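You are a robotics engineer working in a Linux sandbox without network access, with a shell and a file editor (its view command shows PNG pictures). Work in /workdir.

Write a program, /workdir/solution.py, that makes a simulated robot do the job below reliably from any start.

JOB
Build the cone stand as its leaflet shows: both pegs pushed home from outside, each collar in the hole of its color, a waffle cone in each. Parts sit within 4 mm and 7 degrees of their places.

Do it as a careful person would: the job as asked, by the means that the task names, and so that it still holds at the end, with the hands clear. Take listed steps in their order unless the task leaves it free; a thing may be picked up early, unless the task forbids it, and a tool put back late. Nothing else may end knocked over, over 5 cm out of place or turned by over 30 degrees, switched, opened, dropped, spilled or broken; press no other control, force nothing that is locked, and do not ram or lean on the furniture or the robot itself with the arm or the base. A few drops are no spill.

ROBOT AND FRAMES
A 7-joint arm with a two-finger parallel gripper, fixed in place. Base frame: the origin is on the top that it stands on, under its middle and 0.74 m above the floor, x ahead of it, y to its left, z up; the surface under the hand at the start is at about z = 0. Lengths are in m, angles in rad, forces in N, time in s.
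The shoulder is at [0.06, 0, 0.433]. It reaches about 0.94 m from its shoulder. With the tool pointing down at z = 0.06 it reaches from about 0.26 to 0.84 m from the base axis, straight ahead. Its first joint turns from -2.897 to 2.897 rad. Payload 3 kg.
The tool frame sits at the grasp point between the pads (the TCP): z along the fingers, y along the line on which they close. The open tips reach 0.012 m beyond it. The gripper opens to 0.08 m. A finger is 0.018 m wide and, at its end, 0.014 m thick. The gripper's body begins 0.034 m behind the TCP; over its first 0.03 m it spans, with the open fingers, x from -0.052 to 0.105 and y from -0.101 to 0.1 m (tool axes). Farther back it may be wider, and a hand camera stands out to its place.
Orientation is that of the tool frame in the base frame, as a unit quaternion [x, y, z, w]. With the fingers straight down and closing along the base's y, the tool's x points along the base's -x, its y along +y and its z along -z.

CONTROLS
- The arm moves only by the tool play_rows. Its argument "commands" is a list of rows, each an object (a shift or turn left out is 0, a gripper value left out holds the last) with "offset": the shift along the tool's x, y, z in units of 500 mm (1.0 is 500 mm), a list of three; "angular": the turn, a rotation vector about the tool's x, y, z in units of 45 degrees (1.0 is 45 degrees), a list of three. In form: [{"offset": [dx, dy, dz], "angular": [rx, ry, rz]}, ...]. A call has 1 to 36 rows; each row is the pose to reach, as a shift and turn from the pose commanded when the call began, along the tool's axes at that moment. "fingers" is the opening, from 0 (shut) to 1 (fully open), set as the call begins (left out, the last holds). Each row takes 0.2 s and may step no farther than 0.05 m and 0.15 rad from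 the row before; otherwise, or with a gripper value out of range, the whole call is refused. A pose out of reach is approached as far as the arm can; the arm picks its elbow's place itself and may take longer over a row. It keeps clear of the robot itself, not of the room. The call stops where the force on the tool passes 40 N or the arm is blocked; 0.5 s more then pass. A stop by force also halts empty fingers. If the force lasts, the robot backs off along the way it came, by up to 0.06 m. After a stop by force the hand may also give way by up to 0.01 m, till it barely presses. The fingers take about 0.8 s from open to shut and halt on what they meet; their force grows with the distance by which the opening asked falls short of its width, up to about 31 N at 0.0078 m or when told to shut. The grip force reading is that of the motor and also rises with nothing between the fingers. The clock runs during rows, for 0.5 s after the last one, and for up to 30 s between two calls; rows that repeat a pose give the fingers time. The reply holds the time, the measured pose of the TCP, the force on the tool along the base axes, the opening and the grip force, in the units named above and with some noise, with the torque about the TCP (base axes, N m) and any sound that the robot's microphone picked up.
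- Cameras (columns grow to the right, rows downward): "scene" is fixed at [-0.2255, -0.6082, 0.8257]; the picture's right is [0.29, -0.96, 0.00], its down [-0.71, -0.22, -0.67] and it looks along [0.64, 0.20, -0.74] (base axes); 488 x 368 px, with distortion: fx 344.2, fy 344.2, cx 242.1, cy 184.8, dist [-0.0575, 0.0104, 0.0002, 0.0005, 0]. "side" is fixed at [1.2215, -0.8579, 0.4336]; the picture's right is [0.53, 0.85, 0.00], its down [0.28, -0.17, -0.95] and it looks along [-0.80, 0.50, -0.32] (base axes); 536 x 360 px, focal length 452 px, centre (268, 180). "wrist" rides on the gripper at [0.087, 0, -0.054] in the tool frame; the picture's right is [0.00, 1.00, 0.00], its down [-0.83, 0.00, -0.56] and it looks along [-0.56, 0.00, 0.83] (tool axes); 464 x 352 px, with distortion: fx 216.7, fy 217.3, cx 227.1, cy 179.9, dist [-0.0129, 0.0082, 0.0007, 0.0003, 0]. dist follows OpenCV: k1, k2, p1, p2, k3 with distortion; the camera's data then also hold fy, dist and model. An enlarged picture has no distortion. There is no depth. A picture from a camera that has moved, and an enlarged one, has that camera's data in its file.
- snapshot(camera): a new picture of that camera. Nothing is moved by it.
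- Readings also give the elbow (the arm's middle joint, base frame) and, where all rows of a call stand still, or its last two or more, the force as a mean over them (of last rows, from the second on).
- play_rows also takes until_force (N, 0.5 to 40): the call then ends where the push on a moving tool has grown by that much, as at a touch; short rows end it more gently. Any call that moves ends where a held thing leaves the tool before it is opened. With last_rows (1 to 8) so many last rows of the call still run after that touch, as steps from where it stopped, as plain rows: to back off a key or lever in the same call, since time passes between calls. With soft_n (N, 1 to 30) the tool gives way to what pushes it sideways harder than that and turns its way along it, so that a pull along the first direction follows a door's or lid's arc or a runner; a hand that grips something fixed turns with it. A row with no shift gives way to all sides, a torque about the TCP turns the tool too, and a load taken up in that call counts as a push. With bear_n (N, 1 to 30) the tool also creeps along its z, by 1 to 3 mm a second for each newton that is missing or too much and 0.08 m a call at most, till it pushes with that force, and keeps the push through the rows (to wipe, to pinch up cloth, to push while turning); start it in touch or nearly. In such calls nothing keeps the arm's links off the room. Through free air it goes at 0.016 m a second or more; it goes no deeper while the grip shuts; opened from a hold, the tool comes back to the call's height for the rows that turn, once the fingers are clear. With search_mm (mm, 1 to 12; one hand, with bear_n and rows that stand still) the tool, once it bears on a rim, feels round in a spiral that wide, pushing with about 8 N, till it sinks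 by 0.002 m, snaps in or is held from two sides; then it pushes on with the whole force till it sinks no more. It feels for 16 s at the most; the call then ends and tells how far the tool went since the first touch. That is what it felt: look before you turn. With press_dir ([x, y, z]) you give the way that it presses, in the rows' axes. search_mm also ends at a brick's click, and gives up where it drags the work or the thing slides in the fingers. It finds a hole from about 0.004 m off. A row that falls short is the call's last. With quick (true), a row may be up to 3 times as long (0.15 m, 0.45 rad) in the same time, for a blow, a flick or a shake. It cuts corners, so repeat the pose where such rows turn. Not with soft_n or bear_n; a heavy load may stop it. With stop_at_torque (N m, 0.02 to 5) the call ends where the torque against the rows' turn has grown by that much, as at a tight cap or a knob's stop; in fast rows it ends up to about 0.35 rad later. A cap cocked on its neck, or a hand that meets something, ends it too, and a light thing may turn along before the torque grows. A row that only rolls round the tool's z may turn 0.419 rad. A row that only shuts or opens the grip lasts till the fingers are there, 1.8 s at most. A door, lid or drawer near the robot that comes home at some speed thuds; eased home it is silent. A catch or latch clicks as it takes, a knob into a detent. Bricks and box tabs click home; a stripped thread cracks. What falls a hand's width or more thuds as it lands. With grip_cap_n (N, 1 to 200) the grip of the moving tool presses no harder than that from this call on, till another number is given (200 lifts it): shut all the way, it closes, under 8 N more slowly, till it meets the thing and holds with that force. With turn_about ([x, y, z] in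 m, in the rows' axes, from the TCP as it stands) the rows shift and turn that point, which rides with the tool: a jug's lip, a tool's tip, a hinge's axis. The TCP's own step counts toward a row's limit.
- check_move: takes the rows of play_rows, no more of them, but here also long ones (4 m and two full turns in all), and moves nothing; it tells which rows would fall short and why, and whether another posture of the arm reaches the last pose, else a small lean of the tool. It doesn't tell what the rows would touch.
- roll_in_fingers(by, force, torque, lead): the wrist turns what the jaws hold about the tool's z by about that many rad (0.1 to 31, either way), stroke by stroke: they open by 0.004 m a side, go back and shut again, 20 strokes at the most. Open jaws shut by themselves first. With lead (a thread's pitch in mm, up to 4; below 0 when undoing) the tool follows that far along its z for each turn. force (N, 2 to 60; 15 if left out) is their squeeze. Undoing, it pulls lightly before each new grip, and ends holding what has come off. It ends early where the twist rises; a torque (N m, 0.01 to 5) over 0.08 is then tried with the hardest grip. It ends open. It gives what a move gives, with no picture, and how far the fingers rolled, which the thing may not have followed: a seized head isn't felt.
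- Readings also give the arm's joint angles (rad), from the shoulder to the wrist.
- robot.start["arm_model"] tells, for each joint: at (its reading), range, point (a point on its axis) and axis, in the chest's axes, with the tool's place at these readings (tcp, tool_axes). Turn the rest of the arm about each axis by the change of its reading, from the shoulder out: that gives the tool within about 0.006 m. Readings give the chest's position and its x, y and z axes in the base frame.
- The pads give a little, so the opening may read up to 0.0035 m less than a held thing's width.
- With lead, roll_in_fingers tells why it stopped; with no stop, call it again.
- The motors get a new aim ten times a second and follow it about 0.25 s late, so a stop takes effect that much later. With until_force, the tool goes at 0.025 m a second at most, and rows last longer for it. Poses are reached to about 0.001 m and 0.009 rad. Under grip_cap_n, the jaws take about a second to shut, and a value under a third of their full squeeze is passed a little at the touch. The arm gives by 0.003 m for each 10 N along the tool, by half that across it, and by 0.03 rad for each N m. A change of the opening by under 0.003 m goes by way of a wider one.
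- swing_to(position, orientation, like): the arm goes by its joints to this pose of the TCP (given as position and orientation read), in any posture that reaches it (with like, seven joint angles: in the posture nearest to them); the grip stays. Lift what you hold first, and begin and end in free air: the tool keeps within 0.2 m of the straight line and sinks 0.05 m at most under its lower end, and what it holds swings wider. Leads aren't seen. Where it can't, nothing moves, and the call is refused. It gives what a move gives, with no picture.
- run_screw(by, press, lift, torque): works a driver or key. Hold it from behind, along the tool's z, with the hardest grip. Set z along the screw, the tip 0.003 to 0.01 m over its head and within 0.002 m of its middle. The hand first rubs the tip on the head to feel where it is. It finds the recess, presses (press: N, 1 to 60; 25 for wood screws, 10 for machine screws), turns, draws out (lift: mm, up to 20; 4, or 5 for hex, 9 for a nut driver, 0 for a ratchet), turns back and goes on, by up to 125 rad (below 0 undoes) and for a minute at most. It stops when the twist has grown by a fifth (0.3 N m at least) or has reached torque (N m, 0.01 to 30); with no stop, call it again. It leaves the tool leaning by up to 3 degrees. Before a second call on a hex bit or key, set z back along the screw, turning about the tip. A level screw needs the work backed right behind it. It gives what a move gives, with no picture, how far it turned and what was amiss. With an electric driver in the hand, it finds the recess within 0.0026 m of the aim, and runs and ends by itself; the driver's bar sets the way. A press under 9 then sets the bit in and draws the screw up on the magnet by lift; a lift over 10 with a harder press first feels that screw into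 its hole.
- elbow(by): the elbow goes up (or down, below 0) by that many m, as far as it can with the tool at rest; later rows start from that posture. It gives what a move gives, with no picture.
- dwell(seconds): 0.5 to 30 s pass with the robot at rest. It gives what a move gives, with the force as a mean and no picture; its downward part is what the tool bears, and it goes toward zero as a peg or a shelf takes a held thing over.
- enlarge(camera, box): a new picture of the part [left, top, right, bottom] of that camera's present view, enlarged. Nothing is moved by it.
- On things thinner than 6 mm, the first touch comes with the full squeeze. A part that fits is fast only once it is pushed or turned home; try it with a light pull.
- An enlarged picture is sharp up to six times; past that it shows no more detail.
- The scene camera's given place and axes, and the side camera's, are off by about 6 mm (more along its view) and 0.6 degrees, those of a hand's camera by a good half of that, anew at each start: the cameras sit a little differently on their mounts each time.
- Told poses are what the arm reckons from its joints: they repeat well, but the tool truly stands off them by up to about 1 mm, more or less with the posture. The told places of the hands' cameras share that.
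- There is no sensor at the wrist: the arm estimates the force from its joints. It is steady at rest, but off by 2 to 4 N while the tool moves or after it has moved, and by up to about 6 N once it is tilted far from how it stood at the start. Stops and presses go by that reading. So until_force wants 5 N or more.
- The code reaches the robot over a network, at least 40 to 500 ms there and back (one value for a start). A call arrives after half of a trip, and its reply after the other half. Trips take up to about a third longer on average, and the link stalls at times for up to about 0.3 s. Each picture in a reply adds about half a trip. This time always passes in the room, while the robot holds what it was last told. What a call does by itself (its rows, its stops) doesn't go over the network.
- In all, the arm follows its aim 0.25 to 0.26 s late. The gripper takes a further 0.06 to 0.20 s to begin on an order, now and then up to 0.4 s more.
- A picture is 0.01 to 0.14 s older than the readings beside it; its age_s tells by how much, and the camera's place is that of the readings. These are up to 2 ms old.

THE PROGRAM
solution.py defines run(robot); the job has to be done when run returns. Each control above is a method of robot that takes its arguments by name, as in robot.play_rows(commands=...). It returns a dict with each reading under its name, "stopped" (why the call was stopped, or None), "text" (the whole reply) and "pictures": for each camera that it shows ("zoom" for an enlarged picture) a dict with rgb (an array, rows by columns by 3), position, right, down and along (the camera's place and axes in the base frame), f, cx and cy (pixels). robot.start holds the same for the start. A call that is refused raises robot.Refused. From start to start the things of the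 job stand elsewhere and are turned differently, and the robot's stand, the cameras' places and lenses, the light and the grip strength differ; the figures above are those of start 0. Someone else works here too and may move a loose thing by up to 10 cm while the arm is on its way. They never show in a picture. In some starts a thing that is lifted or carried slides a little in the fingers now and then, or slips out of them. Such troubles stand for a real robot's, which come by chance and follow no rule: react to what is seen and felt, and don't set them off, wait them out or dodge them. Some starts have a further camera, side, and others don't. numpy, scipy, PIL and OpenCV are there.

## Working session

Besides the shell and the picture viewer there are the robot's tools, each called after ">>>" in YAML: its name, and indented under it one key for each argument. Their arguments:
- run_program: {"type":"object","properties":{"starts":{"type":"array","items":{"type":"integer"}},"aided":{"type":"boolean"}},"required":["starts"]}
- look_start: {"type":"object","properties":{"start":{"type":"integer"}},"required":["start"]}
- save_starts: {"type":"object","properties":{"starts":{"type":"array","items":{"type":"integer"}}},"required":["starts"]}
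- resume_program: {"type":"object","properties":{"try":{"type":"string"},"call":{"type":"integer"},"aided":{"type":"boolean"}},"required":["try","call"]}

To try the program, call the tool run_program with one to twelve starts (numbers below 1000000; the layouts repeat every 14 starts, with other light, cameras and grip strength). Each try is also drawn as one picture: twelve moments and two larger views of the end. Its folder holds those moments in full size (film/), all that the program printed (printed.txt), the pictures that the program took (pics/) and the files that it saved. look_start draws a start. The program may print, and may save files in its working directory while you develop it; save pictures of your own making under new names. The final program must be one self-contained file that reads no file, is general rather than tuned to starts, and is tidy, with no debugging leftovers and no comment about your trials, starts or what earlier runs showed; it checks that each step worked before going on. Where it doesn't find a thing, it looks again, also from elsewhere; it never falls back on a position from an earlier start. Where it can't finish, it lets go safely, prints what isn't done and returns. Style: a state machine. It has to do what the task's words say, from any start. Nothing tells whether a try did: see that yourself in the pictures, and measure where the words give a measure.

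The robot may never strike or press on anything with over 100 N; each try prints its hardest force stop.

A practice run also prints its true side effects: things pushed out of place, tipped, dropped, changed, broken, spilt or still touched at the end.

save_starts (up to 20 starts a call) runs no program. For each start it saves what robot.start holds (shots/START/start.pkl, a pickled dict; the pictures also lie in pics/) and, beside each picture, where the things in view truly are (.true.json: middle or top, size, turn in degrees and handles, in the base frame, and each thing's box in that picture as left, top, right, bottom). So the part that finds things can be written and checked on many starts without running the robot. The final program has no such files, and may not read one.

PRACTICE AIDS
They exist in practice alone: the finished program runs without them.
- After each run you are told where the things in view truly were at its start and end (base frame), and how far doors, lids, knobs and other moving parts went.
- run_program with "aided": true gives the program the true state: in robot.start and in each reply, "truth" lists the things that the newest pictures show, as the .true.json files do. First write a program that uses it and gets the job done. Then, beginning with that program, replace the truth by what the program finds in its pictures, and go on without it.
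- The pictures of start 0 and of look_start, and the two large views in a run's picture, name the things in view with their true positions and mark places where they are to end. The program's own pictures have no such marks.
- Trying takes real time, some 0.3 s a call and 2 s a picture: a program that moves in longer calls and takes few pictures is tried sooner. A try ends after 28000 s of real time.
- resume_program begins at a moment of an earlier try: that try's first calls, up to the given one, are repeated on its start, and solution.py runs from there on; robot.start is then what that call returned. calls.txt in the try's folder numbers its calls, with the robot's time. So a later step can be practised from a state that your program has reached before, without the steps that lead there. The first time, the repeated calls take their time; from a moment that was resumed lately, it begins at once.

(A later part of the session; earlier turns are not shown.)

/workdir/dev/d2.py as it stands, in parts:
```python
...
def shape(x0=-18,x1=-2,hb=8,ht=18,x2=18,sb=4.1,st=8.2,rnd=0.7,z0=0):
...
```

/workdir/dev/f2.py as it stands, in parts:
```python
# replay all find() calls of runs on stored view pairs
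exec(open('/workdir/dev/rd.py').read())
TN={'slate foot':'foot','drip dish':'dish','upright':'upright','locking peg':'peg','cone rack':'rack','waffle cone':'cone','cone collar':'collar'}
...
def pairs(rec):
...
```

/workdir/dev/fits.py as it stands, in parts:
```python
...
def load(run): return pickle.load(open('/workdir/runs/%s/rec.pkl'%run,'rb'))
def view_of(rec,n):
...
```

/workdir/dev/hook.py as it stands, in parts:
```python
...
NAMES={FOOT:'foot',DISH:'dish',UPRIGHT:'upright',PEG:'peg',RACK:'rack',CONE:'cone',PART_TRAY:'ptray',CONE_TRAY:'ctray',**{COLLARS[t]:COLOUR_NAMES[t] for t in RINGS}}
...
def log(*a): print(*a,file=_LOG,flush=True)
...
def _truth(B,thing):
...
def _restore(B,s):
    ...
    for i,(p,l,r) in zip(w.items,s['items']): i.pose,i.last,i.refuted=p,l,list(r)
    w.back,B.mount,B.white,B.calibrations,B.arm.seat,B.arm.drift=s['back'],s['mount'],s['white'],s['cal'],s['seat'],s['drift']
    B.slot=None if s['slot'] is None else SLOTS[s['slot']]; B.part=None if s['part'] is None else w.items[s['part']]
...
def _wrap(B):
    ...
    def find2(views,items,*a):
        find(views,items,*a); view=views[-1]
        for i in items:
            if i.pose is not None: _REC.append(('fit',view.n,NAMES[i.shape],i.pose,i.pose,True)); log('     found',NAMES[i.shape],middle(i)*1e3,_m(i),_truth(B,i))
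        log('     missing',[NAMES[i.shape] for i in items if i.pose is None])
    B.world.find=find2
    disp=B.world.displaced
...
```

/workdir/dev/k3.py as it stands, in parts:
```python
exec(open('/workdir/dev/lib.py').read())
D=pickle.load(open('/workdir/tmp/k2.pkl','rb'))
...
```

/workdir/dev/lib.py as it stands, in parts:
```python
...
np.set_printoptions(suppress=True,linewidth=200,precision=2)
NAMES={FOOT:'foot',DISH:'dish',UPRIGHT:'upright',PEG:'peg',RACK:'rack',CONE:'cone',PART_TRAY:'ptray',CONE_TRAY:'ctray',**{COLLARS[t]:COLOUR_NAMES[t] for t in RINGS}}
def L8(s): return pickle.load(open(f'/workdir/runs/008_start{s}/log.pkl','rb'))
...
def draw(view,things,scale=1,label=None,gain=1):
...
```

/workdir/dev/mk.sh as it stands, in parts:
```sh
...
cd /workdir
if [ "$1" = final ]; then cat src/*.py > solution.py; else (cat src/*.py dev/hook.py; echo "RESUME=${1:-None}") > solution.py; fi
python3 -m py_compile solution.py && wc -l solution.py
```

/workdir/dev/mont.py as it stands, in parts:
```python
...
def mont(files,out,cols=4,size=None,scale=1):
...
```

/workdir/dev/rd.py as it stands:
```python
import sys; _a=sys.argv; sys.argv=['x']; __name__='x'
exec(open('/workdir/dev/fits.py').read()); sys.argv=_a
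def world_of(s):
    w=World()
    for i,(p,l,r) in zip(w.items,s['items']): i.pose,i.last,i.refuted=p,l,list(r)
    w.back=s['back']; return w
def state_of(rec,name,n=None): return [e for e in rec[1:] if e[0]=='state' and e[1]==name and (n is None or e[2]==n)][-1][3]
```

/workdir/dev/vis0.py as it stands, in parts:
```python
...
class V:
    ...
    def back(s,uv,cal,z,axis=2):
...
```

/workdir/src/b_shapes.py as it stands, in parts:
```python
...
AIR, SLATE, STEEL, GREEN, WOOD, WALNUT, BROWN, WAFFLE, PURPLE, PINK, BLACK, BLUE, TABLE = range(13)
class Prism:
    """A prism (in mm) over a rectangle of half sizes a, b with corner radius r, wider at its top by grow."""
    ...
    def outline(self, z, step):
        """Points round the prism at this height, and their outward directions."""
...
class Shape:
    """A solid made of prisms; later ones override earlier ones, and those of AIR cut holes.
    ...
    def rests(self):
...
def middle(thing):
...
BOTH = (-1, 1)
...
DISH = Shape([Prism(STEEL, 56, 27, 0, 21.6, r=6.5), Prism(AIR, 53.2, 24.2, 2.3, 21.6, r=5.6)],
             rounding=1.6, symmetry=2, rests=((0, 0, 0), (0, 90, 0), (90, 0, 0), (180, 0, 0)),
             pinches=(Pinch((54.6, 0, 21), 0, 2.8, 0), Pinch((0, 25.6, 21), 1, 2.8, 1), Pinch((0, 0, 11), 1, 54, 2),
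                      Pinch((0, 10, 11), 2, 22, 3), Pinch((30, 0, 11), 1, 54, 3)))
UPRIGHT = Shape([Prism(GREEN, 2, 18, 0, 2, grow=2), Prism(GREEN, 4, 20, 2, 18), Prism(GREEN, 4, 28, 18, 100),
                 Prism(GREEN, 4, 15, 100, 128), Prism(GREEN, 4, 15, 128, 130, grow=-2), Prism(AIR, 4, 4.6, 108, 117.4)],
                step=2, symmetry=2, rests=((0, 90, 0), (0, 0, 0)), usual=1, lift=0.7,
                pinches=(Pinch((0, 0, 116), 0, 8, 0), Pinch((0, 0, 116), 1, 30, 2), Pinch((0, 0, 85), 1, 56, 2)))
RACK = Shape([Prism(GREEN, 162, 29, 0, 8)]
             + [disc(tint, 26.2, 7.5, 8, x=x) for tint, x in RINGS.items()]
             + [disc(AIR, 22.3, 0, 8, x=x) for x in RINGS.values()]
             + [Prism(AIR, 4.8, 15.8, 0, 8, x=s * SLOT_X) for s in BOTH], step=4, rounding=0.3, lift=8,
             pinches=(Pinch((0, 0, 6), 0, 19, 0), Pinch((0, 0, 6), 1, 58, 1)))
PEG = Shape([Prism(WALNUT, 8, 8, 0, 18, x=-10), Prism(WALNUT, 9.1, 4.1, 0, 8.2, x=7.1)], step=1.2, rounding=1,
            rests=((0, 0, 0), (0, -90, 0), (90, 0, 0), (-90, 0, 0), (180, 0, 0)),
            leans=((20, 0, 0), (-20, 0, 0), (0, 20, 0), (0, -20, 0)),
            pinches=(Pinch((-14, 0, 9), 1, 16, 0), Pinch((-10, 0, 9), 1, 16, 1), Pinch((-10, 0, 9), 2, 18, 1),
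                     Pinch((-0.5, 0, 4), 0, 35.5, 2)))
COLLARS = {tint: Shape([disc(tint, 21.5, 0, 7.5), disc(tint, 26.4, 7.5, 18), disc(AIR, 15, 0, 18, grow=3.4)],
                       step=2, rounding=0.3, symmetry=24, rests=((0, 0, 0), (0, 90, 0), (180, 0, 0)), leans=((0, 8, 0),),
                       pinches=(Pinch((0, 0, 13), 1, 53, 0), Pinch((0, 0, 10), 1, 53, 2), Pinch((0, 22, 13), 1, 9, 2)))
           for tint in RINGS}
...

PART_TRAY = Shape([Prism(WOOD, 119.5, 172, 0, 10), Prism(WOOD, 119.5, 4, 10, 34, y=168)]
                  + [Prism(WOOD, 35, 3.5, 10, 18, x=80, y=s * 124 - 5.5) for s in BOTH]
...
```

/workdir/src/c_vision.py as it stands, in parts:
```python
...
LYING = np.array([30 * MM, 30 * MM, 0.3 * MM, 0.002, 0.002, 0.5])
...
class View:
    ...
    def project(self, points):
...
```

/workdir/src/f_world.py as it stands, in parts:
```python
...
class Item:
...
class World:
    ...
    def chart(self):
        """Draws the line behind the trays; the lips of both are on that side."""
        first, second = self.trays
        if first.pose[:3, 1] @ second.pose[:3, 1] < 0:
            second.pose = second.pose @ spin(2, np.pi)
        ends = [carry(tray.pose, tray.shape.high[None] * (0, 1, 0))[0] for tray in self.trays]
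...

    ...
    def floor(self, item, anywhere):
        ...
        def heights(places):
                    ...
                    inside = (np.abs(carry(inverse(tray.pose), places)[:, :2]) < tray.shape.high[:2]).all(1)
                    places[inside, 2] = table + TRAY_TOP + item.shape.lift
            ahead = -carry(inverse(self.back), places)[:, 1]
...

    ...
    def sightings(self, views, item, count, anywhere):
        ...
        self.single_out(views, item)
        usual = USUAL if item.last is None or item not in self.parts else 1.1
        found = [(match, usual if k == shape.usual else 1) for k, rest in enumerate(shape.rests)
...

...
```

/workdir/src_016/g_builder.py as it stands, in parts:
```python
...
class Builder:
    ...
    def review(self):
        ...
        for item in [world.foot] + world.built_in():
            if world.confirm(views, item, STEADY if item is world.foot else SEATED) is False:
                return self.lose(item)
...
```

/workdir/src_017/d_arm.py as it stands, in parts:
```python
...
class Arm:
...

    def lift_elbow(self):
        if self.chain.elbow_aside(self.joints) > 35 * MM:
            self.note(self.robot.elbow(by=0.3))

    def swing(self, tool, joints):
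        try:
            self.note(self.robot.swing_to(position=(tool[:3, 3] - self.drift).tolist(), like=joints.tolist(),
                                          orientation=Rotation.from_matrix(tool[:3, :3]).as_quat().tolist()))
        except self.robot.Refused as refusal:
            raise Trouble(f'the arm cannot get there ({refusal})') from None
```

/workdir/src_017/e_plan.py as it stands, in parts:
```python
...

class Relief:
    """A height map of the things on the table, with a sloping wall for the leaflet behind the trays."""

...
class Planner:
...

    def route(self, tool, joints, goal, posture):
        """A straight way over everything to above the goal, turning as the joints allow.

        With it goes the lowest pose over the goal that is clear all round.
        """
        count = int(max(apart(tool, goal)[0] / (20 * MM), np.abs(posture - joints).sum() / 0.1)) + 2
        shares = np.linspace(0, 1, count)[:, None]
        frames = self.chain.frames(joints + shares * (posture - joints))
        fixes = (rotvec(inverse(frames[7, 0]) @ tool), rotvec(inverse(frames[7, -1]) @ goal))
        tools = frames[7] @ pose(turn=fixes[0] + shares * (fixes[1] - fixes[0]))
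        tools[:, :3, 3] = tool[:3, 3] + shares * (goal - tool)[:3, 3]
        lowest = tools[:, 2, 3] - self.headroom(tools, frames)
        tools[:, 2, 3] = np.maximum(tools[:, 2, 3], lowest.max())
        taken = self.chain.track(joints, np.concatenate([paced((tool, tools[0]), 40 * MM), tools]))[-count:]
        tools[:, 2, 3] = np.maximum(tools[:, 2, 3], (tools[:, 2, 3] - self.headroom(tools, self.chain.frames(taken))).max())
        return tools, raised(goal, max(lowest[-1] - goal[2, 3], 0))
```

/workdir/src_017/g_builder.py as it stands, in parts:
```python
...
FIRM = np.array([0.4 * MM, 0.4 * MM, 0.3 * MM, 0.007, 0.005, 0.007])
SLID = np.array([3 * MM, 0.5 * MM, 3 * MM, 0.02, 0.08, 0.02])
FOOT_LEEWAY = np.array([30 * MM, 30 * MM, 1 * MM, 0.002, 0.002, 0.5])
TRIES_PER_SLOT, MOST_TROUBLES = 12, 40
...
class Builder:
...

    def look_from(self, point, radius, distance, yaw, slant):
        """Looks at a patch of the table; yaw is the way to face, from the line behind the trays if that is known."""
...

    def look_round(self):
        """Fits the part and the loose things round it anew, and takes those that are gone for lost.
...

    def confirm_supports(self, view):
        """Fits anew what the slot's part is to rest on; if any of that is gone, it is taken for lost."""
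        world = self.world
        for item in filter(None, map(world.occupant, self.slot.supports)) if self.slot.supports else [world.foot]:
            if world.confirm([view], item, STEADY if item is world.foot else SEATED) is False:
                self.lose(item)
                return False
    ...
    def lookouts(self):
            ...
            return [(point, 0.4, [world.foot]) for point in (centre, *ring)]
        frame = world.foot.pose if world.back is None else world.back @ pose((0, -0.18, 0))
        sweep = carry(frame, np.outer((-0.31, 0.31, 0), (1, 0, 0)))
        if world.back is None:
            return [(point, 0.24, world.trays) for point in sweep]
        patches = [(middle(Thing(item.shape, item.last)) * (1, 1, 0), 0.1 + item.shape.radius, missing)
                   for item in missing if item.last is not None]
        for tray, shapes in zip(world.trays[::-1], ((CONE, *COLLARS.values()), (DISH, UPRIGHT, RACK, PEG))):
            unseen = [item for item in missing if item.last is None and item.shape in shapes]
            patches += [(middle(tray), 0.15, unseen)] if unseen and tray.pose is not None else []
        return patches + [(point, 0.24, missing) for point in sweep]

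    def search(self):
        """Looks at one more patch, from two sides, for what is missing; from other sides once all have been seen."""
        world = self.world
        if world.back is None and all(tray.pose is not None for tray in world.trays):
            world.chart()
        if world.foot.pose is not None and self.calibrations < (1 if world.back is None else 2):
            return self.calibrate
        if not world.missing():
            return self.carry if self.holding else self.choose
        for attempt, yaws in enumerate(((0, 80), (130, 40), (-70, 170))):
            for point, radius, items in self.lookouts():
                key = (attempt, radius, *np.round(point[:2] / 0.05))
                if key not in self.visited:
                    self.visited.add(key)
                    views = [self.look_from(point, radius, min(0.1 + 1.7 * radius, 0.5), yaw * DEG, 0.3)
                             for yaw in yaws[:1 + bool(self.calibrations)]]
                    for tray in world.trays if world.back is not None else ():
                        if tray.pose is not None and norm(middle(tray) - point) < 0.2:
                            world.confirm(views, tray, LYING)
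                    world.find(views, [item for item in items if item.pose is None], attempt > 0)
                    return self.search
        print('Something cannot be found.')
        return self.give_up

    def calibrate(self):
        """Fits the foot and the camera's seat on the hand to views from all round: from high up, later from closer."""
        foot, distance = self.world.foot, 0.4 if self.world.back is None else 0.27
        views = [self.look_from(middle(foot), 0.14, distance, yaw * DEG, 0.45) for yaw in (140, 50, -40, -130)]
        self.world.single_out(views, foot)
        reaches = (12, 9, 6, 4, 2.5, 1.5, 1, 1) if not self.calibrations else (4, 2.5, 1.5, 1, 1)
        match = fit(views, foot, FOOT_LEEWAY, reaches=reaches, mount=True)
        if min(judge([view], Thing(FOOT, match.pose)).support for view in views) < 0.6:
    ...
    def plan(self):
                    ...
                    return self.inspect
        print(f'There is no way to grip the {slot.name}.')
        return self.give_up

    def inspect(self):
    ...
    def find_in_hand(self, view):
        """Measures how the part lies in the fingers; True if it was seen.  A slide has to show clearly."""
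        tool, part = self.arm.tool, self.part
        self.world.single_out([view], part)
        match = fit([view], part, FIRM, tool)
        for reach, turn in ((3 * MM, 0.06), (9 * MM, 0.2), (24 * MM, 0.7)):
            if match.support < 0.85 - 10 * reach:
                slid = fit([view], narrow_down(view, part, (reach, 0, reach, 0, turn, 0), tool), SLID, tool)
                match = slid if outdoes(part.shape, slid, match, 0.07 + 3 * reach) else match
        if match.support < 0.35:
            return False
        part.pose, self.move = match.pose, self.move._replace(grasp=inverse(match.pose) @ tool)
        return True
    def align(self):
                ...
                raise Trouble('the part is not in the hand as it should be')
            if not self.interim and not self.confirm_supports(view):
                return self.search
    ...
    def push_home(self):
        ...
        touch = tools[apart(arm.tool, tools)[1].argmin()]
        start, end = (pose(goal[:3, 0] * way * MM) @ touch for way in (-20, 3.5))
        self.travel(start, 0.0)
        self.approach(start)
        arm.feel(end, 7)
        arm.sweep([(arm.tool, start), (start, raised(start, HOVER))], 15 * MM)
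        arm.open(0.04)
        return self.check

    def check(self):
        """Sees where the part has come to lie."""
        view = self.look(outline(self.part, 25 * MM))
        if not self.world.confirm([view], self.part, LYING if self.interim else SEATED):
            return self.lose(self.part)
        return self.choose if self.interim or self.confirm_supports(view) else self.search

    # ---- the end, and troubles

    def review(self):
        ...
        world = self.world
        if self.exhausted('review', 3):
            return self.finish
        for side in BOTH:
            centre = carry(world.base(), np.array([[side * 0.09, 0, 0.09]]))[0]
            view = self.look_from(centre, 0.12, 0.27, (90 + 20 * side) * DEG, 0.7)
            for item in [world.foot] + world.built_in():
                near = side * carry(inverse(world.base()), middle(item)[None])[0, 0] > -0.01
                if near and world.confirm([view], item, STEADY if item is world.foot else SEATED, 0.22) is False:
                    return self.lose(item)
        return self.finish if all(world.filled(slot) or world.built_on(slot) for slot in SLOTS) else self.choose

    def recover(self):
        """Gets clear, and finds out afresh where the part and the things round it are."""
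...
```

View /workdir/tmp/a.png

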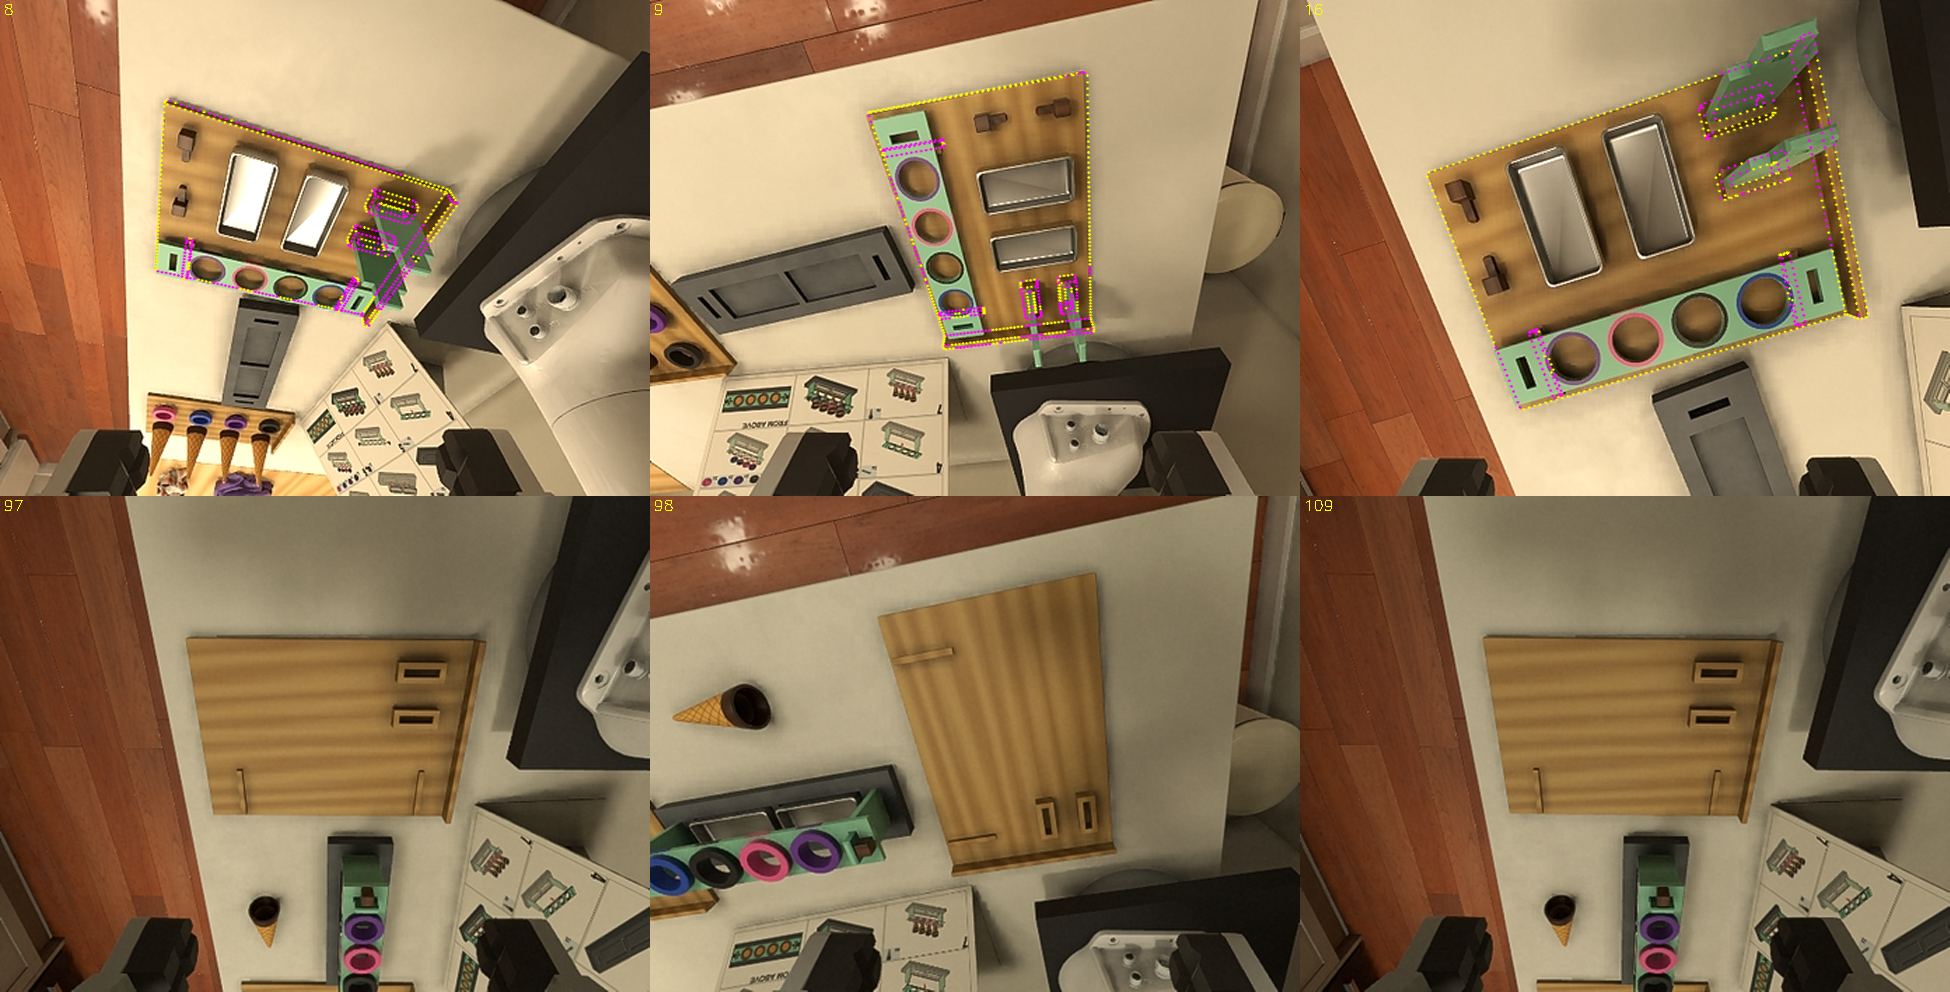

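```bash
cd /workdir && kill -- -$(cat /tmp/bash_jobs.1000/53b952e643cd/pid) 2>/dev/null; cat > dev/t1.py <<'E'
exec(open('/workdir/dev/f2.py').read())
BARE=Shape(PART_TRAY.prisms[:2],step=6); NAMES[BARE]='bare'
for run in sys.argv[1:]:
    run='0'+run; rec=load(run)
    for st,pics in list(pairs(rec))[:2]:
        w=world_of(st); views=[view_of(rec,n)[0] for n in pics]; out=[]
        for t in w.trays: t.pose=None
        for sh in (BARE,CONE_TRAY):
            it=Item(sh); w.single_out(views,it)
            ms=discover(views,sh,sh.rests[0],w.floor(it,False),4); m=max(ms,key=lambda m:m.evidence*np.sqrt(m.colour))
            out.append('%s ev %.2f %s @%s'%(NAMES[sh],m.evidence*np.sqrt(m.colour),np.array([merit(judge([v],Thing(sh,m.pose))) for v in views]),(m.pose[:2,3]*1e3).round()))
        print(run,pics,*out,flush=True)
E
python3 dev/t1.py 17_start2 17_start4 17_start5 17_start6 > tmp/o1.txt & python3 dev/t1.py 16_start0 16_start1 16_start3 16_start7 > tmp/o2.txt; wait; cat tmp/o1.txt tmp/o2.txt
cat > dev/t2.py <<'E'
exec(open('/workdir/dev/f2.py').read())
rec=load('016_start0'); ims=[]
for st,pics in pairs(rec):
    if pics[0] in (97,133):
        w=world_of(st); views=[view_of(rec,n)[0] for n in pics]; it=w.missing()[0]
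        S=sorted(w.sightings(views,it,1,True),key=lambda s:-merit(s[0]))
        m=S[0][0]; print(m[1:],middle(Thing(CONE,m.pose)),m.pose[:3,2],w.foot.pose[2,3])
        for v in views:
            print(judge([v],Thing(CONE,m.pose))[1:]); im=draw(v,[Thing(CONE,m.pose)],4); c=(v.project(middle(Thing(CONE,m.pose))[None])[0][0]*4).astype(int)
            ims.append(cv2.copyMakeBorder(im,200,200,200,200,0)[c[1]:c[1]+400,c[0]:c[0]+400])
mont(ims,'/workdir/tmp/a.png',4)
E
python3 dev/t2.py
```

```text
017_start2 [6, 7] bare ev 1.37 [0.48 0.47] @[ 722. -337.] ctray ev 2.41 [0.68 0.75] @[ 702. -336.]
017_start2 [8, 9] bare ev 1.14 [0.3 0.5] @[  98. -335.] ctray ev 0.70 [0.28 0.44] @[  76. -335.]
017_start4 [6, 7] bare ev 1.58 [0.52 0.47] @[  92. -319.] ctray ev 1.00 [0.43 0.44] @[  72. -319.]
017_start4 [8, 9] bare ev 0.94 [0.4  0.41] @[ 721. -337.] ctray ev 1.91 [0.58 0.72] @[ 702. -337.]
017_start5 [6, 7] bare ev 1.44 [0.51 0.46] @[ 772. -336.] ctray ev 2.50 [0.71 0.75] @[ 753. -336.]
017_start5 [8, 9] bare ev 1.44 [0.58 0.41] @[ 143. -336.] ctray ev 0.88 [0.46 0.38] @[ 123. -336.]
017_start6 [6, 7] bare ev 1.39 [0.49 0.46] @[ 770. -338.] ctray ev 2.43 [0.7  0.73] @[ 751. -338.]
017_start6 [8, 9] bare ev 0.98 [0.29 0.49] @[ 141. -338.] ctray ev 0.56 [0.29 0.4 ] @[ 121. -338.]
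016_start0 [6, 7] bare ev 1.72 [0.54 0.54] @[ 143. -337.] ctray ev 0.67 [0.34 0.33] @[ 140. -337.]
016_start0 [8, 9] bare ev 1.28 [0.44 0.43] @[ 773. -336.] ctray ev 2.30 [0.63 0.7 ] @[ 753. -336.]
016_start1 [6, 7] bare ev 1.36 [0.48 0.45] @[ 723. -337.] ctray ev 2.41 [0.69 0.72] @[ 703. -337.]
016_start1 [8, 9] bare ev 1.51 [0.52 0.5 ] @[  92. -338.] ctray ev 0.91 [0.44 0.42] @[  72. -339.]
016_start3 [6, 7] bare ev 1.46 [0.47 0.44] @[ 141. -329.] ctray ev 0.89 [0.41 0.35] @[ 118. -330.]
016_start3 [8, 9] bare ev 1.19 [0.45 0.44] @[ 776. -332.] ctray ev 2.21 [0.64 0.71] @[ 756. -332.]
016_start7 [6, 7] bare ev 1.71 [0.46 0.51] @[ 144. -320.] ctray ev 1.14 [0.41 0.46] @[ 125. -319.]
016_start7 [8, 9] bare ev 1.42 [0.49 0.47] @[ 771. -335.] ctray ev 2.55 [0.72 0.75] @[ 752. -335.]
(np.float64(0.7382352941176471), np.float32(0.5310453), 1.0957792207792207, np.float64(0.8310000000000001)) [ 0.49 -0.45  0.01] [-0.98  0.02  0.19] 0.00026326740225046175
(np.float64(0.7155425219941349), np.float32(0.5051526), 1.0909090909090908, np.float64(0.396))
(np.float64(0.75), np.float32(0.556938), 1.1006493506493507, np.float64(0.435))
(np.float64(0.7705882352941177), np.float32(0.5391247), 1.0957792207792207, np.float64(0.897)) [ 0.49 -0.45  0.01] [-0.98  0.02  0.19] 4.815167838502228e-07
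(np.float64(0.7800586510263929), np.float32(0.5260524), 1.0909090909090908, np.float64(0.462))
(np.float64(0.75), np.float32(0.552197), 1.1006493506493507, np.float64(0.435))
```

View /workdir/tmp/a.png

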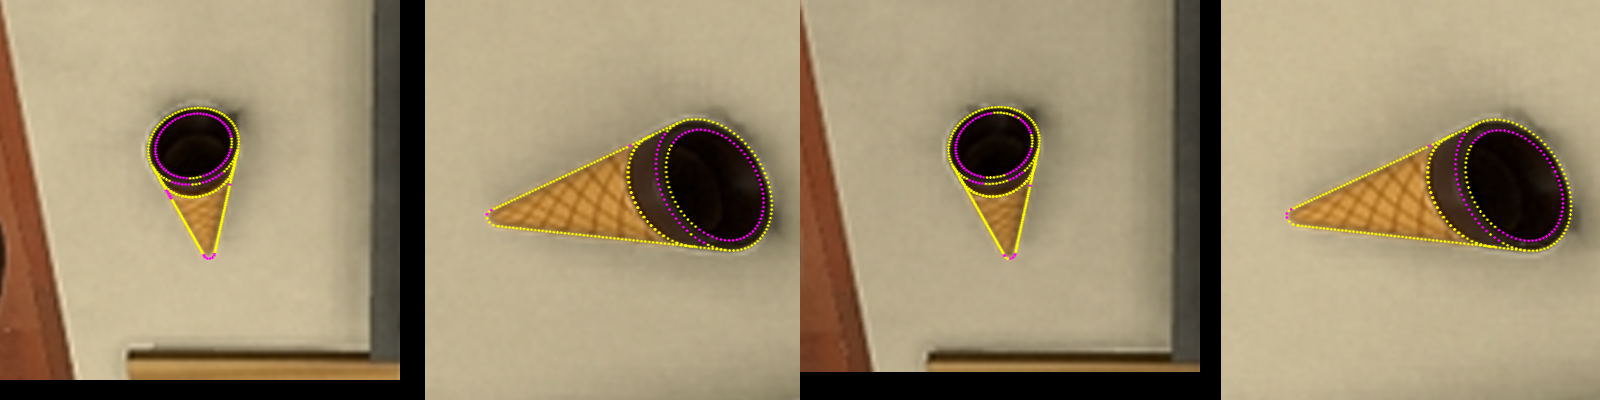

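```bash
cd /workdir && python3 - <<'E'
p='src/b_shapes.py'; s=open(p).read()
a=s.index('PART_TRAY = '); b=s.index('TRAY_TOP')
s=s[:a]+'''CONE_TRAY, PART_TRAY = (Shape([Prism(WOOD, half, 172, 0, 10), Prism(WOOD, half, 4, 10, 34, y=168)], step=6)
                        for half in (100, 119.5))
FITTED_TRAY = Shape(PART_TRAY.prisms + [Prism(WOOD, 35, 3.5, 10, 18, x=80, y=s * 124) for s in BOTH]
                    + [Prism(tint, a, b, 10, 27, x=x, y=105.5)
                       for x in (-85, -30) for tint, a, b in ((WOOD, 12, 29), (AIR, 4.6, 20.7))], step=6)
'''+s[b:]
open(p,'w').write(s)

p='src/f_world.py'; s=open(p).read()
s=s.replace("""        first, second = self.trays
        if first""","""        first, second = self.trays
        first.shape = FITTED_TRAY  # it was sought without its fittings, which the parts hide
        if first""")
s=s.replace("usual = USUAL if item.last is None or item not in self.parts else 1.1","usual = USUAL if item.last is None else 1.1")
open(p,'w').write(s)

p='src/d_arm.py'; s=open(p).read()
a=s.index('    def lift_elbow'); b=s.index('    def swing')
s=s[:a]+'''    def lift_elbow(self):
        """Brings the elbow back up where it has strayed; the tool stays."""
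        if self.chain.elbow_aside(self.joints) > 35 * MM:
            (joints,), (awkward,) = self.chain.solve(self.tool[None])
            if np.isfinite(awkward) and np.abs(joints - self.joints).max() < 0.5:
                self.swing(self.tool, joints)
            else:
                self.note(self.robot.elbow(by=0.3))

'''+s[b:]
open(p,'w').write(s)

p='src/e_plan.py'; s=open(p).read()
a=s.index('    def route(')
s=s[:a]+'''    def route(self, tool, joints, goal, posture):
        """A straight way to above the goal, turning as the joints allow and no higher than it has to be.

        A load is turned before it sets off.  With the way goes the lowest pose over the goal that is clear all round.
        """
        change = posture - joints
        turning = int(abs(change[6]) / 0.1) if self.load else 0
        count = int(max(apart(tool, goal)[0] / (20 * MM), np.abs(change[:6 if turning else 7]).sum() / 0.1)) + 2
        shares = np.r_[np.zeros(turning), np.linspace(0, 1, count)][:, None]
        postures = joints + shares * change
        postures[:, 6] = joints[6] + change[6] * np.minimum(np.arange(len(shares)) / (turning or count - 1), 1)
        frames = self.chain.frames(postures)
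        fixes = (rotvec(inverse(frames[7, 0]) @ tool), rotvec(inverse(frames[7, -1]) @ goal))
        tools = frames[7] @ pose(turn=fixes[0] + shares * (fixes[1] - fixes[0]))
        tools[:, :3, 3] = tool[:3, 3] + shares * (goal - tool)[:3, 3]
        lowest = tools[:, 2, 3] - self.headroom(tools, frames)
        tools[:, 2, 3] = hump(np.maximum(lowest, np.r_[tool[2, 3], lowest[1:-1], goal[2, 3]]))
        taken = self.chain.track(joints, np.concatenate([paced((tool, tools[0]), 40 * MM), tools]))[-len(tools):]
        tools[:, 2, 3] = np.maximum(tools[:, 2, 3], hump(tools[:, 2, 3] - self.headroom(tools, self.chain.frames(taken))))
        return tools, raised(goal, max(lowest[-1] - goal[2, 3], 0))

'''
s=s.replace('''class Relief:
    """A height''','''def hump(heights):
    """Heights over the given ones that rise once and fall once, a step early and late, and not too steeply."""
    heights = np.minimum(np.maximum.accumulate(heights), np.maximum.accumulate(heights[::-1])[::-1])
    steps = np.abs(np.subtract.outer(*[np.arange(len(heights))] * 2))
    return (heights - 40 * MM * np.maximum(steps - 1, 0)).max(1)


class Relief:
    """A height''')
open(p,'w').write(s)

p='src/g_builder.py'; s=open(p).read()
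s=s.replace('''    def look_round(self):''','''    def study(self, thing):
        """Two close views of a thing, from the front left and the front right."""
        point, views = middle(thing), []
        facing = heading(inverse(self.world.back) @ self.arm.tool)
        for yaw in sorted((50 * DEG, 130 * DEG), key=lambda yaw: np.cos(yaw - facing)):
            self.stand_off(point, 0.17 + 0.5 * thing.shape.radius, yaw, 0.55)
            views.append(self.look(outline(thing, 30 * MM)))
        return views

    def look_round(self):''')
a=s.index('    def look_from'); b=s.index('    def study')
s=s[:a]+'''    def stand_off(self, point, distance, yaw, slant):
        """Brings the camera to face a point; yaw counts from the line behind the trays, if that is known."""
        yaw += 0 if self.world.back is None else heading(self.world.back)
        tool = self.planner().outlook(point, distance, self.arm.seat, self.arm.joints, yaw, slant)
        self.travel(tool, None if self.holding else FULL_OPENING)

    def look_from(self, point, radius, distance, yaw, slant):
        self.stand_off(point, distance, yaw, slant)
        return self.look(box_round(point, radius, 0.12))

'''+s[b:]
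a=s.index('        frame = world.foot.pose if'); b=s.index('    def calibrate')
s=s[:a]+'''        if world.back is None:
            return [(point, 0.24, world.trays) for point in carry(world.foot.pose, grid((-0.31, 0.31, 0), [0], [0]))]
        lost = [middle(Thing(item.shape, item.last)) * (1, 1, 0) for item in missing if item.last is not None]
        patches = [(point, 0.17, missing) for point in lost]
        for tray, shapes in zip(world.trays[::-1], ((CONE, *COLLARS.values()), (DISH, UPRIGHT, RACK, PEG))):
            unseen = [item for item in missing if item.last is None and item.shape in shapes]
            patches += [(middle(tray), 0.15, unseen)] if unseen and tray.pose is not None else []
        sweep = carry(world.back, grid(span(0.44, 0.22), [-0.19], [0]))
        return patches + [(point, 0.19, missing) for point in sorted(sweep, key=lambda at: norm(at - lost[0]) if lost else 0)]

    def search(self):
        """Looks at one more patch, from two sides, for what is missing; from other sides once all have been seen."""
        world = self.world
        if world.back is None and all(tray.pose is not None for tray in world.trays):
            world.chart()
        if world.foot.pose is not None and self.calibrations < (1 if world.back is None else 2):
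            return self.calibrate
        if not world.missing():
            return self.carry if self.holding else self.choose
        for attempt, yaws in enumerate(((0, 80), (130, 40), (-70, 170))):
            for point, radius, items in self.lookouts():
                key = (attempt, radius, *np.round(point[:2] / 0.05))
                if key not in self.visited:
                    self.visited.add(key)
                    views = [self.look_from(point, radius, min(0.1 + 1.6 * radius, 0.5), yaw * DEG, 0.3)
                             for yaw in yaws[:1 + bool(self.calibrations)]]
                    self.examine(views, point, items, attempt)
                    return self.search
        print('Something cannot be found.')
        return self.give_up

    def examine(self, views, point, items, attempt):
        """Seeks the items in views of a patch, and takes a closer look at what might be one of them."""
        world = self.world
        if world.back is None:
            world.find(views, items, attempt > 0, 0.4 - 0.03 * attempt)
            return
        for tray in world.trays:
            if tray.pose is not None and norm(middle(tray) - point) < 0.2:
                world.confirm(views, tray, LYING)
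        for hint in world.find(views, items, attempt > 0, 0.47)[:3]:
            sought = [item for item in items if item.shape is hint.shape and item.pose is None]
            if sought and not self.exhausted((attempt, len(sought[0].refuted), *np.round(middle(hint) / 0.03)), 1):
                world.find(self.study(hint), sought, attempt > 0, 0.45 - 0.05 * attempt)

'''+s[b:]
s=s.replace('''        world = self.world
        self.slot = next((slot for slot in SLOTS if not world.filled(slot) and not world.built_on(slot)), None)
        return self.plan if self.slot else self.review
''','''        self.slot = next(filter(self.due, SLOTS), None)
        return self.plan if self.slot else self.review

    def due(self, slot):
        """Whether the slot wants work.  A peg that stands out a little is pushed again, but only a few times."""
        world = self.world
        if not world.filled(slot):
            return not world.built_on(slot)
        return slot.shape is PEG and world.stands_out(slot) > 1.5 * MM and self.tries[slot, 'push'] < 4
''')
s=s.replace('''        print(f'There is no way to grip the {slot.name}.')
        return self.give_up
''','''        if not self.exhausted((slot, 'no grasp'), 2):
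            return self.lose(self.part)
        print(f'There is no way to grip the {slot.name}.')
        return self.give_up
''')
a=s.index('        tool, part = self.arm.tool, self.part\n'); b=s.index('        if match.support < 0.35:')
s=s[:a]+'''        tool, part = self.arm.tool, self.part
        self.world.single_out([view], part)
        match = fit([view], part, FIRM, tool)
        plumb = tool @ spin(1, np.arctan2(-tool[2, 0], -tool[2, 2]))
        for across, down, turn, doubt, margin in SLIDES:
            if match.support < doubt:
                guess = narrow_down([view], part, (across, 0, down, 0, turn, 0), plumb)
                slid = fit([view], guess, np.array([0.7 * MM + across / 4, *SLID]), plumb)
                match = slid if outdoes(part.shape, slid, match, margin) else match
'''+s[b:]
s=s.replace('''SLID = np.array([3 * MM, 0.5 * MM, 3 * MM, 0.02, 0.08, 0.02])
''','''SLID = (0.5 * MM, 3 * MM, 0.02, 0.08, 0.02)
# How far a part is sought in the fingers (across, downward, turned), under what support, and by how much it must win.
SLIDES = ((0, 4 * MM, 0.06, 0.85, 0.06), (0, 15 * MM, 0.25, 0.78, 0.09),
          (9 * MM, 9 * MM, 0.2, 0.62, 0.14), (24 * MM, 24 * MM, 0.7, 0.55, 0.16))
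''')
s=s.replace('''        start, end = (pose(goal[:3, 0] * way * MM) @ touch for way in (-20, 3.5))
''','''        self.tries[self.slot, 'push'] += 1
        start, end = (pose(goal[:3, 0] * way * MM) @ touch for way in (-20, min(1 + self.tries[self.slot, 'push'], 4)))
''')
s=s.replace('''(start, raised(start, HOVER))], 15 * MM)
        arm.open(0.04)
''','''(start, raised(start, HOVER))], 15 * MM)
''')
a=s.index('    def check(self)'); b=s.index('    # ---- the end')
s=s[:a]+'''    def check(self):
        """Sees where the part has come to lie."""
        world, part = self.world, self.part
        views = [self.look(outline(part, 25 * MM))] if self.interim else self.study(part)
        if not self.interim and not self.confirm_supports(views):
            return self.search
        return self.choose if world.confirm(views, part, LYING if self.interim else SEATED) else self.lose(part)

'''+s[b:]
s=s.replace('def confirm_supports(self, view):','def confirm_supports(self, views):').replace("if world.confirm([view], item, STEADY if item is world.foot else SEATED) is False:","if world.confirm(views, item, STEADY if item is world.foot else SEATED) is False:").replace("not self.confirm_supports(view):","not self.confirm_supports([view]):")
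a=s.index('        for side in BOTH:\n            centre'); b=s.index('    def recover')
s=s[:a]+'''        for side in BOTH:
            centre = carry(world.base(), np.array([[side * 0.09, 0, 0.09]]))[0]
            views = [self.look_from(centre, 0.11, 0.27, (90 + side * turn) * DEG, 0.7) for turn in (35, -25)]
            for item in [world.foot] + world.built_in():
                near = side * carry(inverse(world.base()), middle(item)[None])[0, 0] > -0.01
                if near and world.confirm(views, item, STEADY if item is world.foot else SEATED, 0.22) is False:
                    return self.lose(item)
        return self.choose if any(map(self.due, SLOTS)) else self.finish

'''+s[b:]
s=s.replace("if self.exhausted('review', 3):","if self.exhausted('review', 4):")
open(p,'w').write(s)

for p in ('dev/hook.py','dev/lib.py'):
    s=open(p).read()
    s=s.replace("PART_TRAY:'ptray',","PART_TRAY:'ptray',FITTED_TRAY:'ftray',")
    s=s.replace("        find(views,items,*a); view=views[-1]\n","        H=find(views,items,*a); view=views[-1]\n        for h in H[:3]:\n            if any(i.pose is None and i.shape is h.shape for i in items): log('     hint',NAMES[h.shape],middle(h)*1e3,_truth(B,h))\n")
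    s=s.replace("        log('     missing',[NAMES[i.shape] for i in items if i.pose is None])\n","        log('     missing',[NAMES[i.shape] for i in items if i.pose is None]); return H\n")
    s=s.replace("    w.back,B.mount,","    if s['back'] is not None: w.trays[0].shape=FITTED_TRAY\n    w.back,B.mount,")
    open(p,'w').write(s)
p='dev/rd.py'; s=open(p).read()
s=s.replace("    w.back=s['back']; return w","    if s['back'] is not None: w.trays[0].shape=FITTED_TRAY\n    w.back=s['back']; return w")
open(p,'w').write(s)
E
grep -n "find(" src/g_builder.py; grep -n "def find" -A8 src/f_world.py | head -12; dev/mk.sh
```

```text
211:            world.find(views, items, attempt > 0, 0.4 - 0.03 * attempt)
216:        for hint in world.find(views, items, attempt > 0, 0.47)[:3]:
219:                world.find(self.study(hint), sought, attempt > 0, 0.45 - 0.05 * attempt)
209:    def find(self, views, items, thorough, bar):
210-        """Seeks missing items in views of one patch, and takes down those whose merit passes the bar.
211-
212-        If thorough, they may lie in any way, and in refuted poses.  Gives the lesser sightings, the best first.
213-        """
214-        found, hints = [], []
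215-        for shape, count in Counter(item.shape for item in items).items():
216-            item = next(item for item in items if item.shape is shape)
217-            found += [(odds ** 2 * match.evidence * np.sqrt(match.colour), odds, Thing(shape, match.pose))
1937 solution.py
```

```bash
cd /workdir && python3 - <<'E'
p='src/f_world.py'; s=open(p).read()
s=s.replace("""        found, hints = [], []
        for shape, count in Counter(item.shape for item in items).items():""","""        found, hints, items = [], [], [item for item in items if item.pose is None]
        for shape, count in Counter(item.shape for item in items).items():""")
open(p,'w').write(s)
p='src/g_builder.py'; s=open(p).read()
s=s.replace("""        facing = heading(inverse(self.world.back) @ self.arm.tool)
        for yaw in sorted((50 * DEG, 130 * DEG), key=lambda yaw: np.cos(yaw - facing)):
            self.stand_off(point, 0.17 + 0.5 * thing.shape.radius, yaw, 0.55)
""","""        for yaw in (50, 130) if self.world.back[:3, 0] @ self.arm.tool[:3, 0] < 0 else (130, 50):
            self.stand_off(point, 0.17 + 0.5 * thing.shape.radius, yaw * DEG, 0.55)
""")
open(p,'w').write(s)
E
cat > dev/s2.py <<'E'
# replay find_in_hand on first align views
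exec(open('/workdir/dev/rd.py').read())
class A: pass
for run in sys.argv[1:]:
    rec=load(run); state=None; fresh=False; line=[]
    for e in rec[1:]:
        if e[0]=='state':
            if e[1]=='carry' and state=='pick': fresh=True
            state=e[1]
        if e[0]=='view' and state=='align' and e[4] and fresh:
            fresh=False; v,s,T=view_of(rec,e[1]); B=Builder.__new__(Builder); B.world=w=world_of(s); B.arm=A(); B.arm.tool=s['tool']; B.part=w.items[s['part']]; B.move=Move(*s['move'])
            m=middle(B.part)-s['drift']; P0=B.part.pose; t=min(T,key=lambda t:norm(m-t['centre'])); d=(t['centre']-m)@s['tool'][:3,:3]*1e3
            t0=time.time(); ok=B.find_in_hand(v); d2=(middle(B.part)-s['drift']-m)@s['tool'][:3,:3]*1e3
            sup=judge([v],B.part).support
            if norm(d)>2.6 or norm(d2)>1.5 or not ok: print(' ',run[2:],e[1],NAMES[B.part.shape],ok,'true',d.round(1),'est',d2.round(1),'rot %.1f'%(apart(P0,B.part.pose)[1]/DEG),'tilt',t['tilt'],'sup %.2f %.1fs'%(sup,time.time()-t0))
            line.append('%s%.2f'%(NAMES[B.part.shape][:2],sup))
    print(run,*line)
E
python3 dev/s2.py 017_start2 017_start4 017_start5 017_start6 > tmp/o1.txt & python3 dev/s2.py 016_start0 016_start1 016_start3 016_start7 > tmp/o2.txt; wait; cat tmp/o1.txt tmp/o2.txt
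```

```text
  7_start2 32 dish True true [ 0.7 -0.   6.6] est [ 0.6 -0.1  5.5] rot 1.8 tilt 1 sup 0.76 0.2s
  7_start2 118 cone True true [-1.3 -1.7  1.5] est [-0.6 -1.5  0.2] rot 1.3 tilt 178 sup 0.89 0.1s
017_start2 di0.77 di0.76 up0.90 up0.88 ra0.92 pe0.75 pe0.75 pu0.81 pi0.67 bl0.71 bl0.81 co0.69 co0.91 co0.91 co0.89 co0.90 co0.90 co0.89 co0.92
  7_start4 21 dish True true [1.2 0.1 6. ] est [-1.   0.5  5.4] rot 1.8 tilt 1 sup 0.67 0.3s
  7_start4 37 dish True true [-0.5 -0.3  4.7] est [0.  0.3 2.6] rot 1.0 tilt 1 sup 0.67 0.2s
017_start4 di0.67 di0.67 up0.79 up0.80 ra0.92 pe0.73
  7_start5 91 cone True true [ 2.9 -0.5 -2.2] est [ 2.  -0.  -2.5] rot 0.2 tilt 86 sup 0.92 0.2s
017_start5 di0.88 di0.81 up0.78 up0.86 ra0.93 pe0.75 pe0.69 pu0.75 pi0.73 bl0.73 bl0.79 co0.92 co0.91 co0.89 co0.92 co0.89 co0.94 co0.88 co0.93
017_start6 di0.88 di0.75 up0.85 up0.82 ra0.93 pe0.75 pe0.67 pu0.77 pi0.74 bl0.72 bl0.78 co0.90 co0.87 co0.91 co0.90 co0.92 co0.90 co0.85 co0.90
  6_start0 51 peg True true [0.5 0.1 0.6] est [-0.3 -0.1 -2.5] rot 3.7 tilt 0 sup 0.54 0.4s
  6_start0 87 cone True true [ 2.1  0.5 -1.1] est [ 1.5  0.1 -0.6] rot 0.6 tilt 86 sup 0.92 0.1s
016_start0 di0.85 di0.75 up0.86 up0.85 ra0.93 pe0.54 pe0.66 pu0.60 pi0.72 bl0.70 bl0.78 co0.92
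  6_start1 27 dish True true [ 1.2 -0.4  4.1] est [-0.6 -0.4  2.4] rot 3.1 tilt 1 sup 0.60 0.4s
  6_start1 67 peg True true [ 1.7 -0.1 -2.1] est [-0.1 -0.2 -0.1] rot 0.1 tilt 90 sup 0.81 0.2s
  6_start1 77 peg True true [ 1.7 -0.4 -2.2] est [-0.  -0.1 -0.1] rot 0.0 tilt 90 sup 0.78 0.2s
  6_start1 87 peg True true [ 2.3 -0.4 -1.8] est [-0.  -0.2 -0. ] rot 0.1 tilt 90 sup 0.76 0.2s
  6_start1 97 peg True true [ 2.2  0.3 -1.8] est [ 0.1 -0.2  0. ] rot 0.0 tilt 90 sup 0.80 0.2s
  6_start1 108 peg True true [ 1.9 -0.8 -1.6] est [-0.  -0.2 -0. ] rot 0.1 tilt 90 sup 0.80 0.2s
  6_start1 119 peg True true [ 1.8 -1.1 -2. ] est [ 0.  -0.2 -0. ] rot 0.1 tilt 90 sup 0.81 0.2s
016_start1 di0.90 di0.60 up0.81 up0.88 ra0.92 pe0.75 pe0.74 pe0.81 pe0.72 pe0.78 pe0.73 pe0.76 pe0.74 pe0.80 pe0.73 pe0.80 pe0.79 pe0.81
  6_start3 31 dish True true [-0.9  0.2  1.1] est [-3.9 -0.1  1.9] rot 1.5 tilt 0 sup 0.70 0.3s
  6_start3 129 cone True true [-0.3 -0.3 -0.3] est [-1.1  0.4  2.3] rot 0.6 tilt 86 sup 0.81 0.3s
016_start3 di0.66 di0.70 up0.80 up0.80 ra0.91 pe0.66 pe0.53 pu0.69 pi0.67 bl0.73 bl0.73 co0.86 co0.89 co0.88 co0.92 co0.82 co0.90 co0.81 co0.92
  6_start7 39 upright True true [-0.3 -0.3 -1.9] est [ 1.1  0.1 -2. ] rot 0.4 tilt 0 sup 0.76 0.3s
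  6_start7 87 cone True true [ 1.3 -0.4 -2.4] est [ 1.6  0.3 -0.3] rot 0.4 tilt 86 sup 0.86 0.1s
016_start7 di0.71 di0.65 up0.75 up0.76 ra0.92 pe0.74 pe0.61 pu0.75 pi0.74 bl0.67 bl0.76 co0.86 co0.91 co0.86 co0.86 co0.86 co0.92 co0.75 co0.93
```

```bash
cd /workdir && cat > dev/t1.py <<'E'
exec(open('/workdir/dev/rd.py').read())
ims=[]
for run,n in (('016_start3',31),('016_start0',51),('017_start4',37)):
    rec=load(run); v,s,T=view_of(rec,n); w=world_of(s); part=w.items[s['part']]; tool=s['tool']; w.single_out([v],part)
    plumb=tool@spin(1,np.arctan2(-tool[2,0],-tool[2,2]))
    M=[fit([v],part,FIRM,tool)]
    for across,down,turn,doubt,margin in SLIDES[:3]:
        M.append(fit([v],narrow_down([v],part,(across,0,down,0,turn,0),plumb),np.array([0.7*MM+across/4,*SLID]),plumb))
    for m in M: print(run,(middle(Thing(part.shape,m.pose))-middle(part))@tool[:3,:3]*1e3,rotvec(inverse(tool)@m.pose@inverse(part.pose)@tool)/DEG,'sup %.2f col %.2f merit %.2f ev %.2f'%(m.support,m.colour,merit(m),m.evidence))
    best=max(M,key=merit)
    c=v.project(middle(part)[None])[0][0]; sc=4 if part.shape is PEG else 2
    for m in (M[0],best):
        im=draw(v,[Thing(part.shape,m.pose)],sc); cc=(c*sc).astype(int); ims.append(cv2.copyMakeBorder(im,220,220,320,320,0)[cc[1]:cc[1]+440,cc[0]:cc[0]+640])
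mont(ims,'/workdir/tmp/a.png',2)
E
python3 dev/t1.py
```

```text
016_start3 [-0.4   0.09 -0.23] [ 0.02 -0.07 -0.02] sup 0.44 col 0.80 merit 0.40 ev 0.10
016_start3 [-1.43  0.56  0.04] [-0.81 -1.07 -0.86] sup 0.66 col 0.78 merit 0.58 ev 0.29
016_start3 [-1.43  0.56  0.04] [-0.81 -1.07 -0.86] sup 0.66 col 0.78 merit 0.58 ev 0.29
016_start3 [-3.93 -0.06  1.89] [ 0.27 -1.45  0.44] sup 0.70 col 0.80 merit 0.63 ev 0.33
016_start0 [-0.34 -0.   -0.38] [ 0.   -0.04  0.  ] sup 0.49 col 0.73 merit 0.28 ev 0.01
016_start0 [-0.34 -0.07 -2.53] [-0.05 -3.69  0.14] sup 0.54 col 0.73 merit 0.36 ev 0.02
016_start0 [ 0.42  0.   -2.54] [ 0.09 -2.36 -0.05] sup 0.71 col 0.73 merit 0.46 ev 0.04
016_start0 [ 0.36  0.01 -2.5 ] [ 0.09 -2.37 -0.05] sup 0.71 col 0.73 merit 0.46 ev 0.04
017_start4 [0.67 0.12 0.4 ] [-0.35  0.13  0.47] sup 0.53 col 0.86 merit 0.49 ev 0.17
017_start4 [0.01 0.31 2.57] [-0.64  0.47 -0.65] sup 0.67 col 0.84 merit 0.61 ev 0.29
017_start4 [-0.94  0.35  3.79] [-0.66 -0.18 -1.08] sup 0.73 col 0.80 merit 0.65 ev 0.36
017_start4 [-1.12  0.22  2.99] [-0.44  0.84  1.17] sup 0.65 col 0.85 merit 0.60 ev 0.27
```

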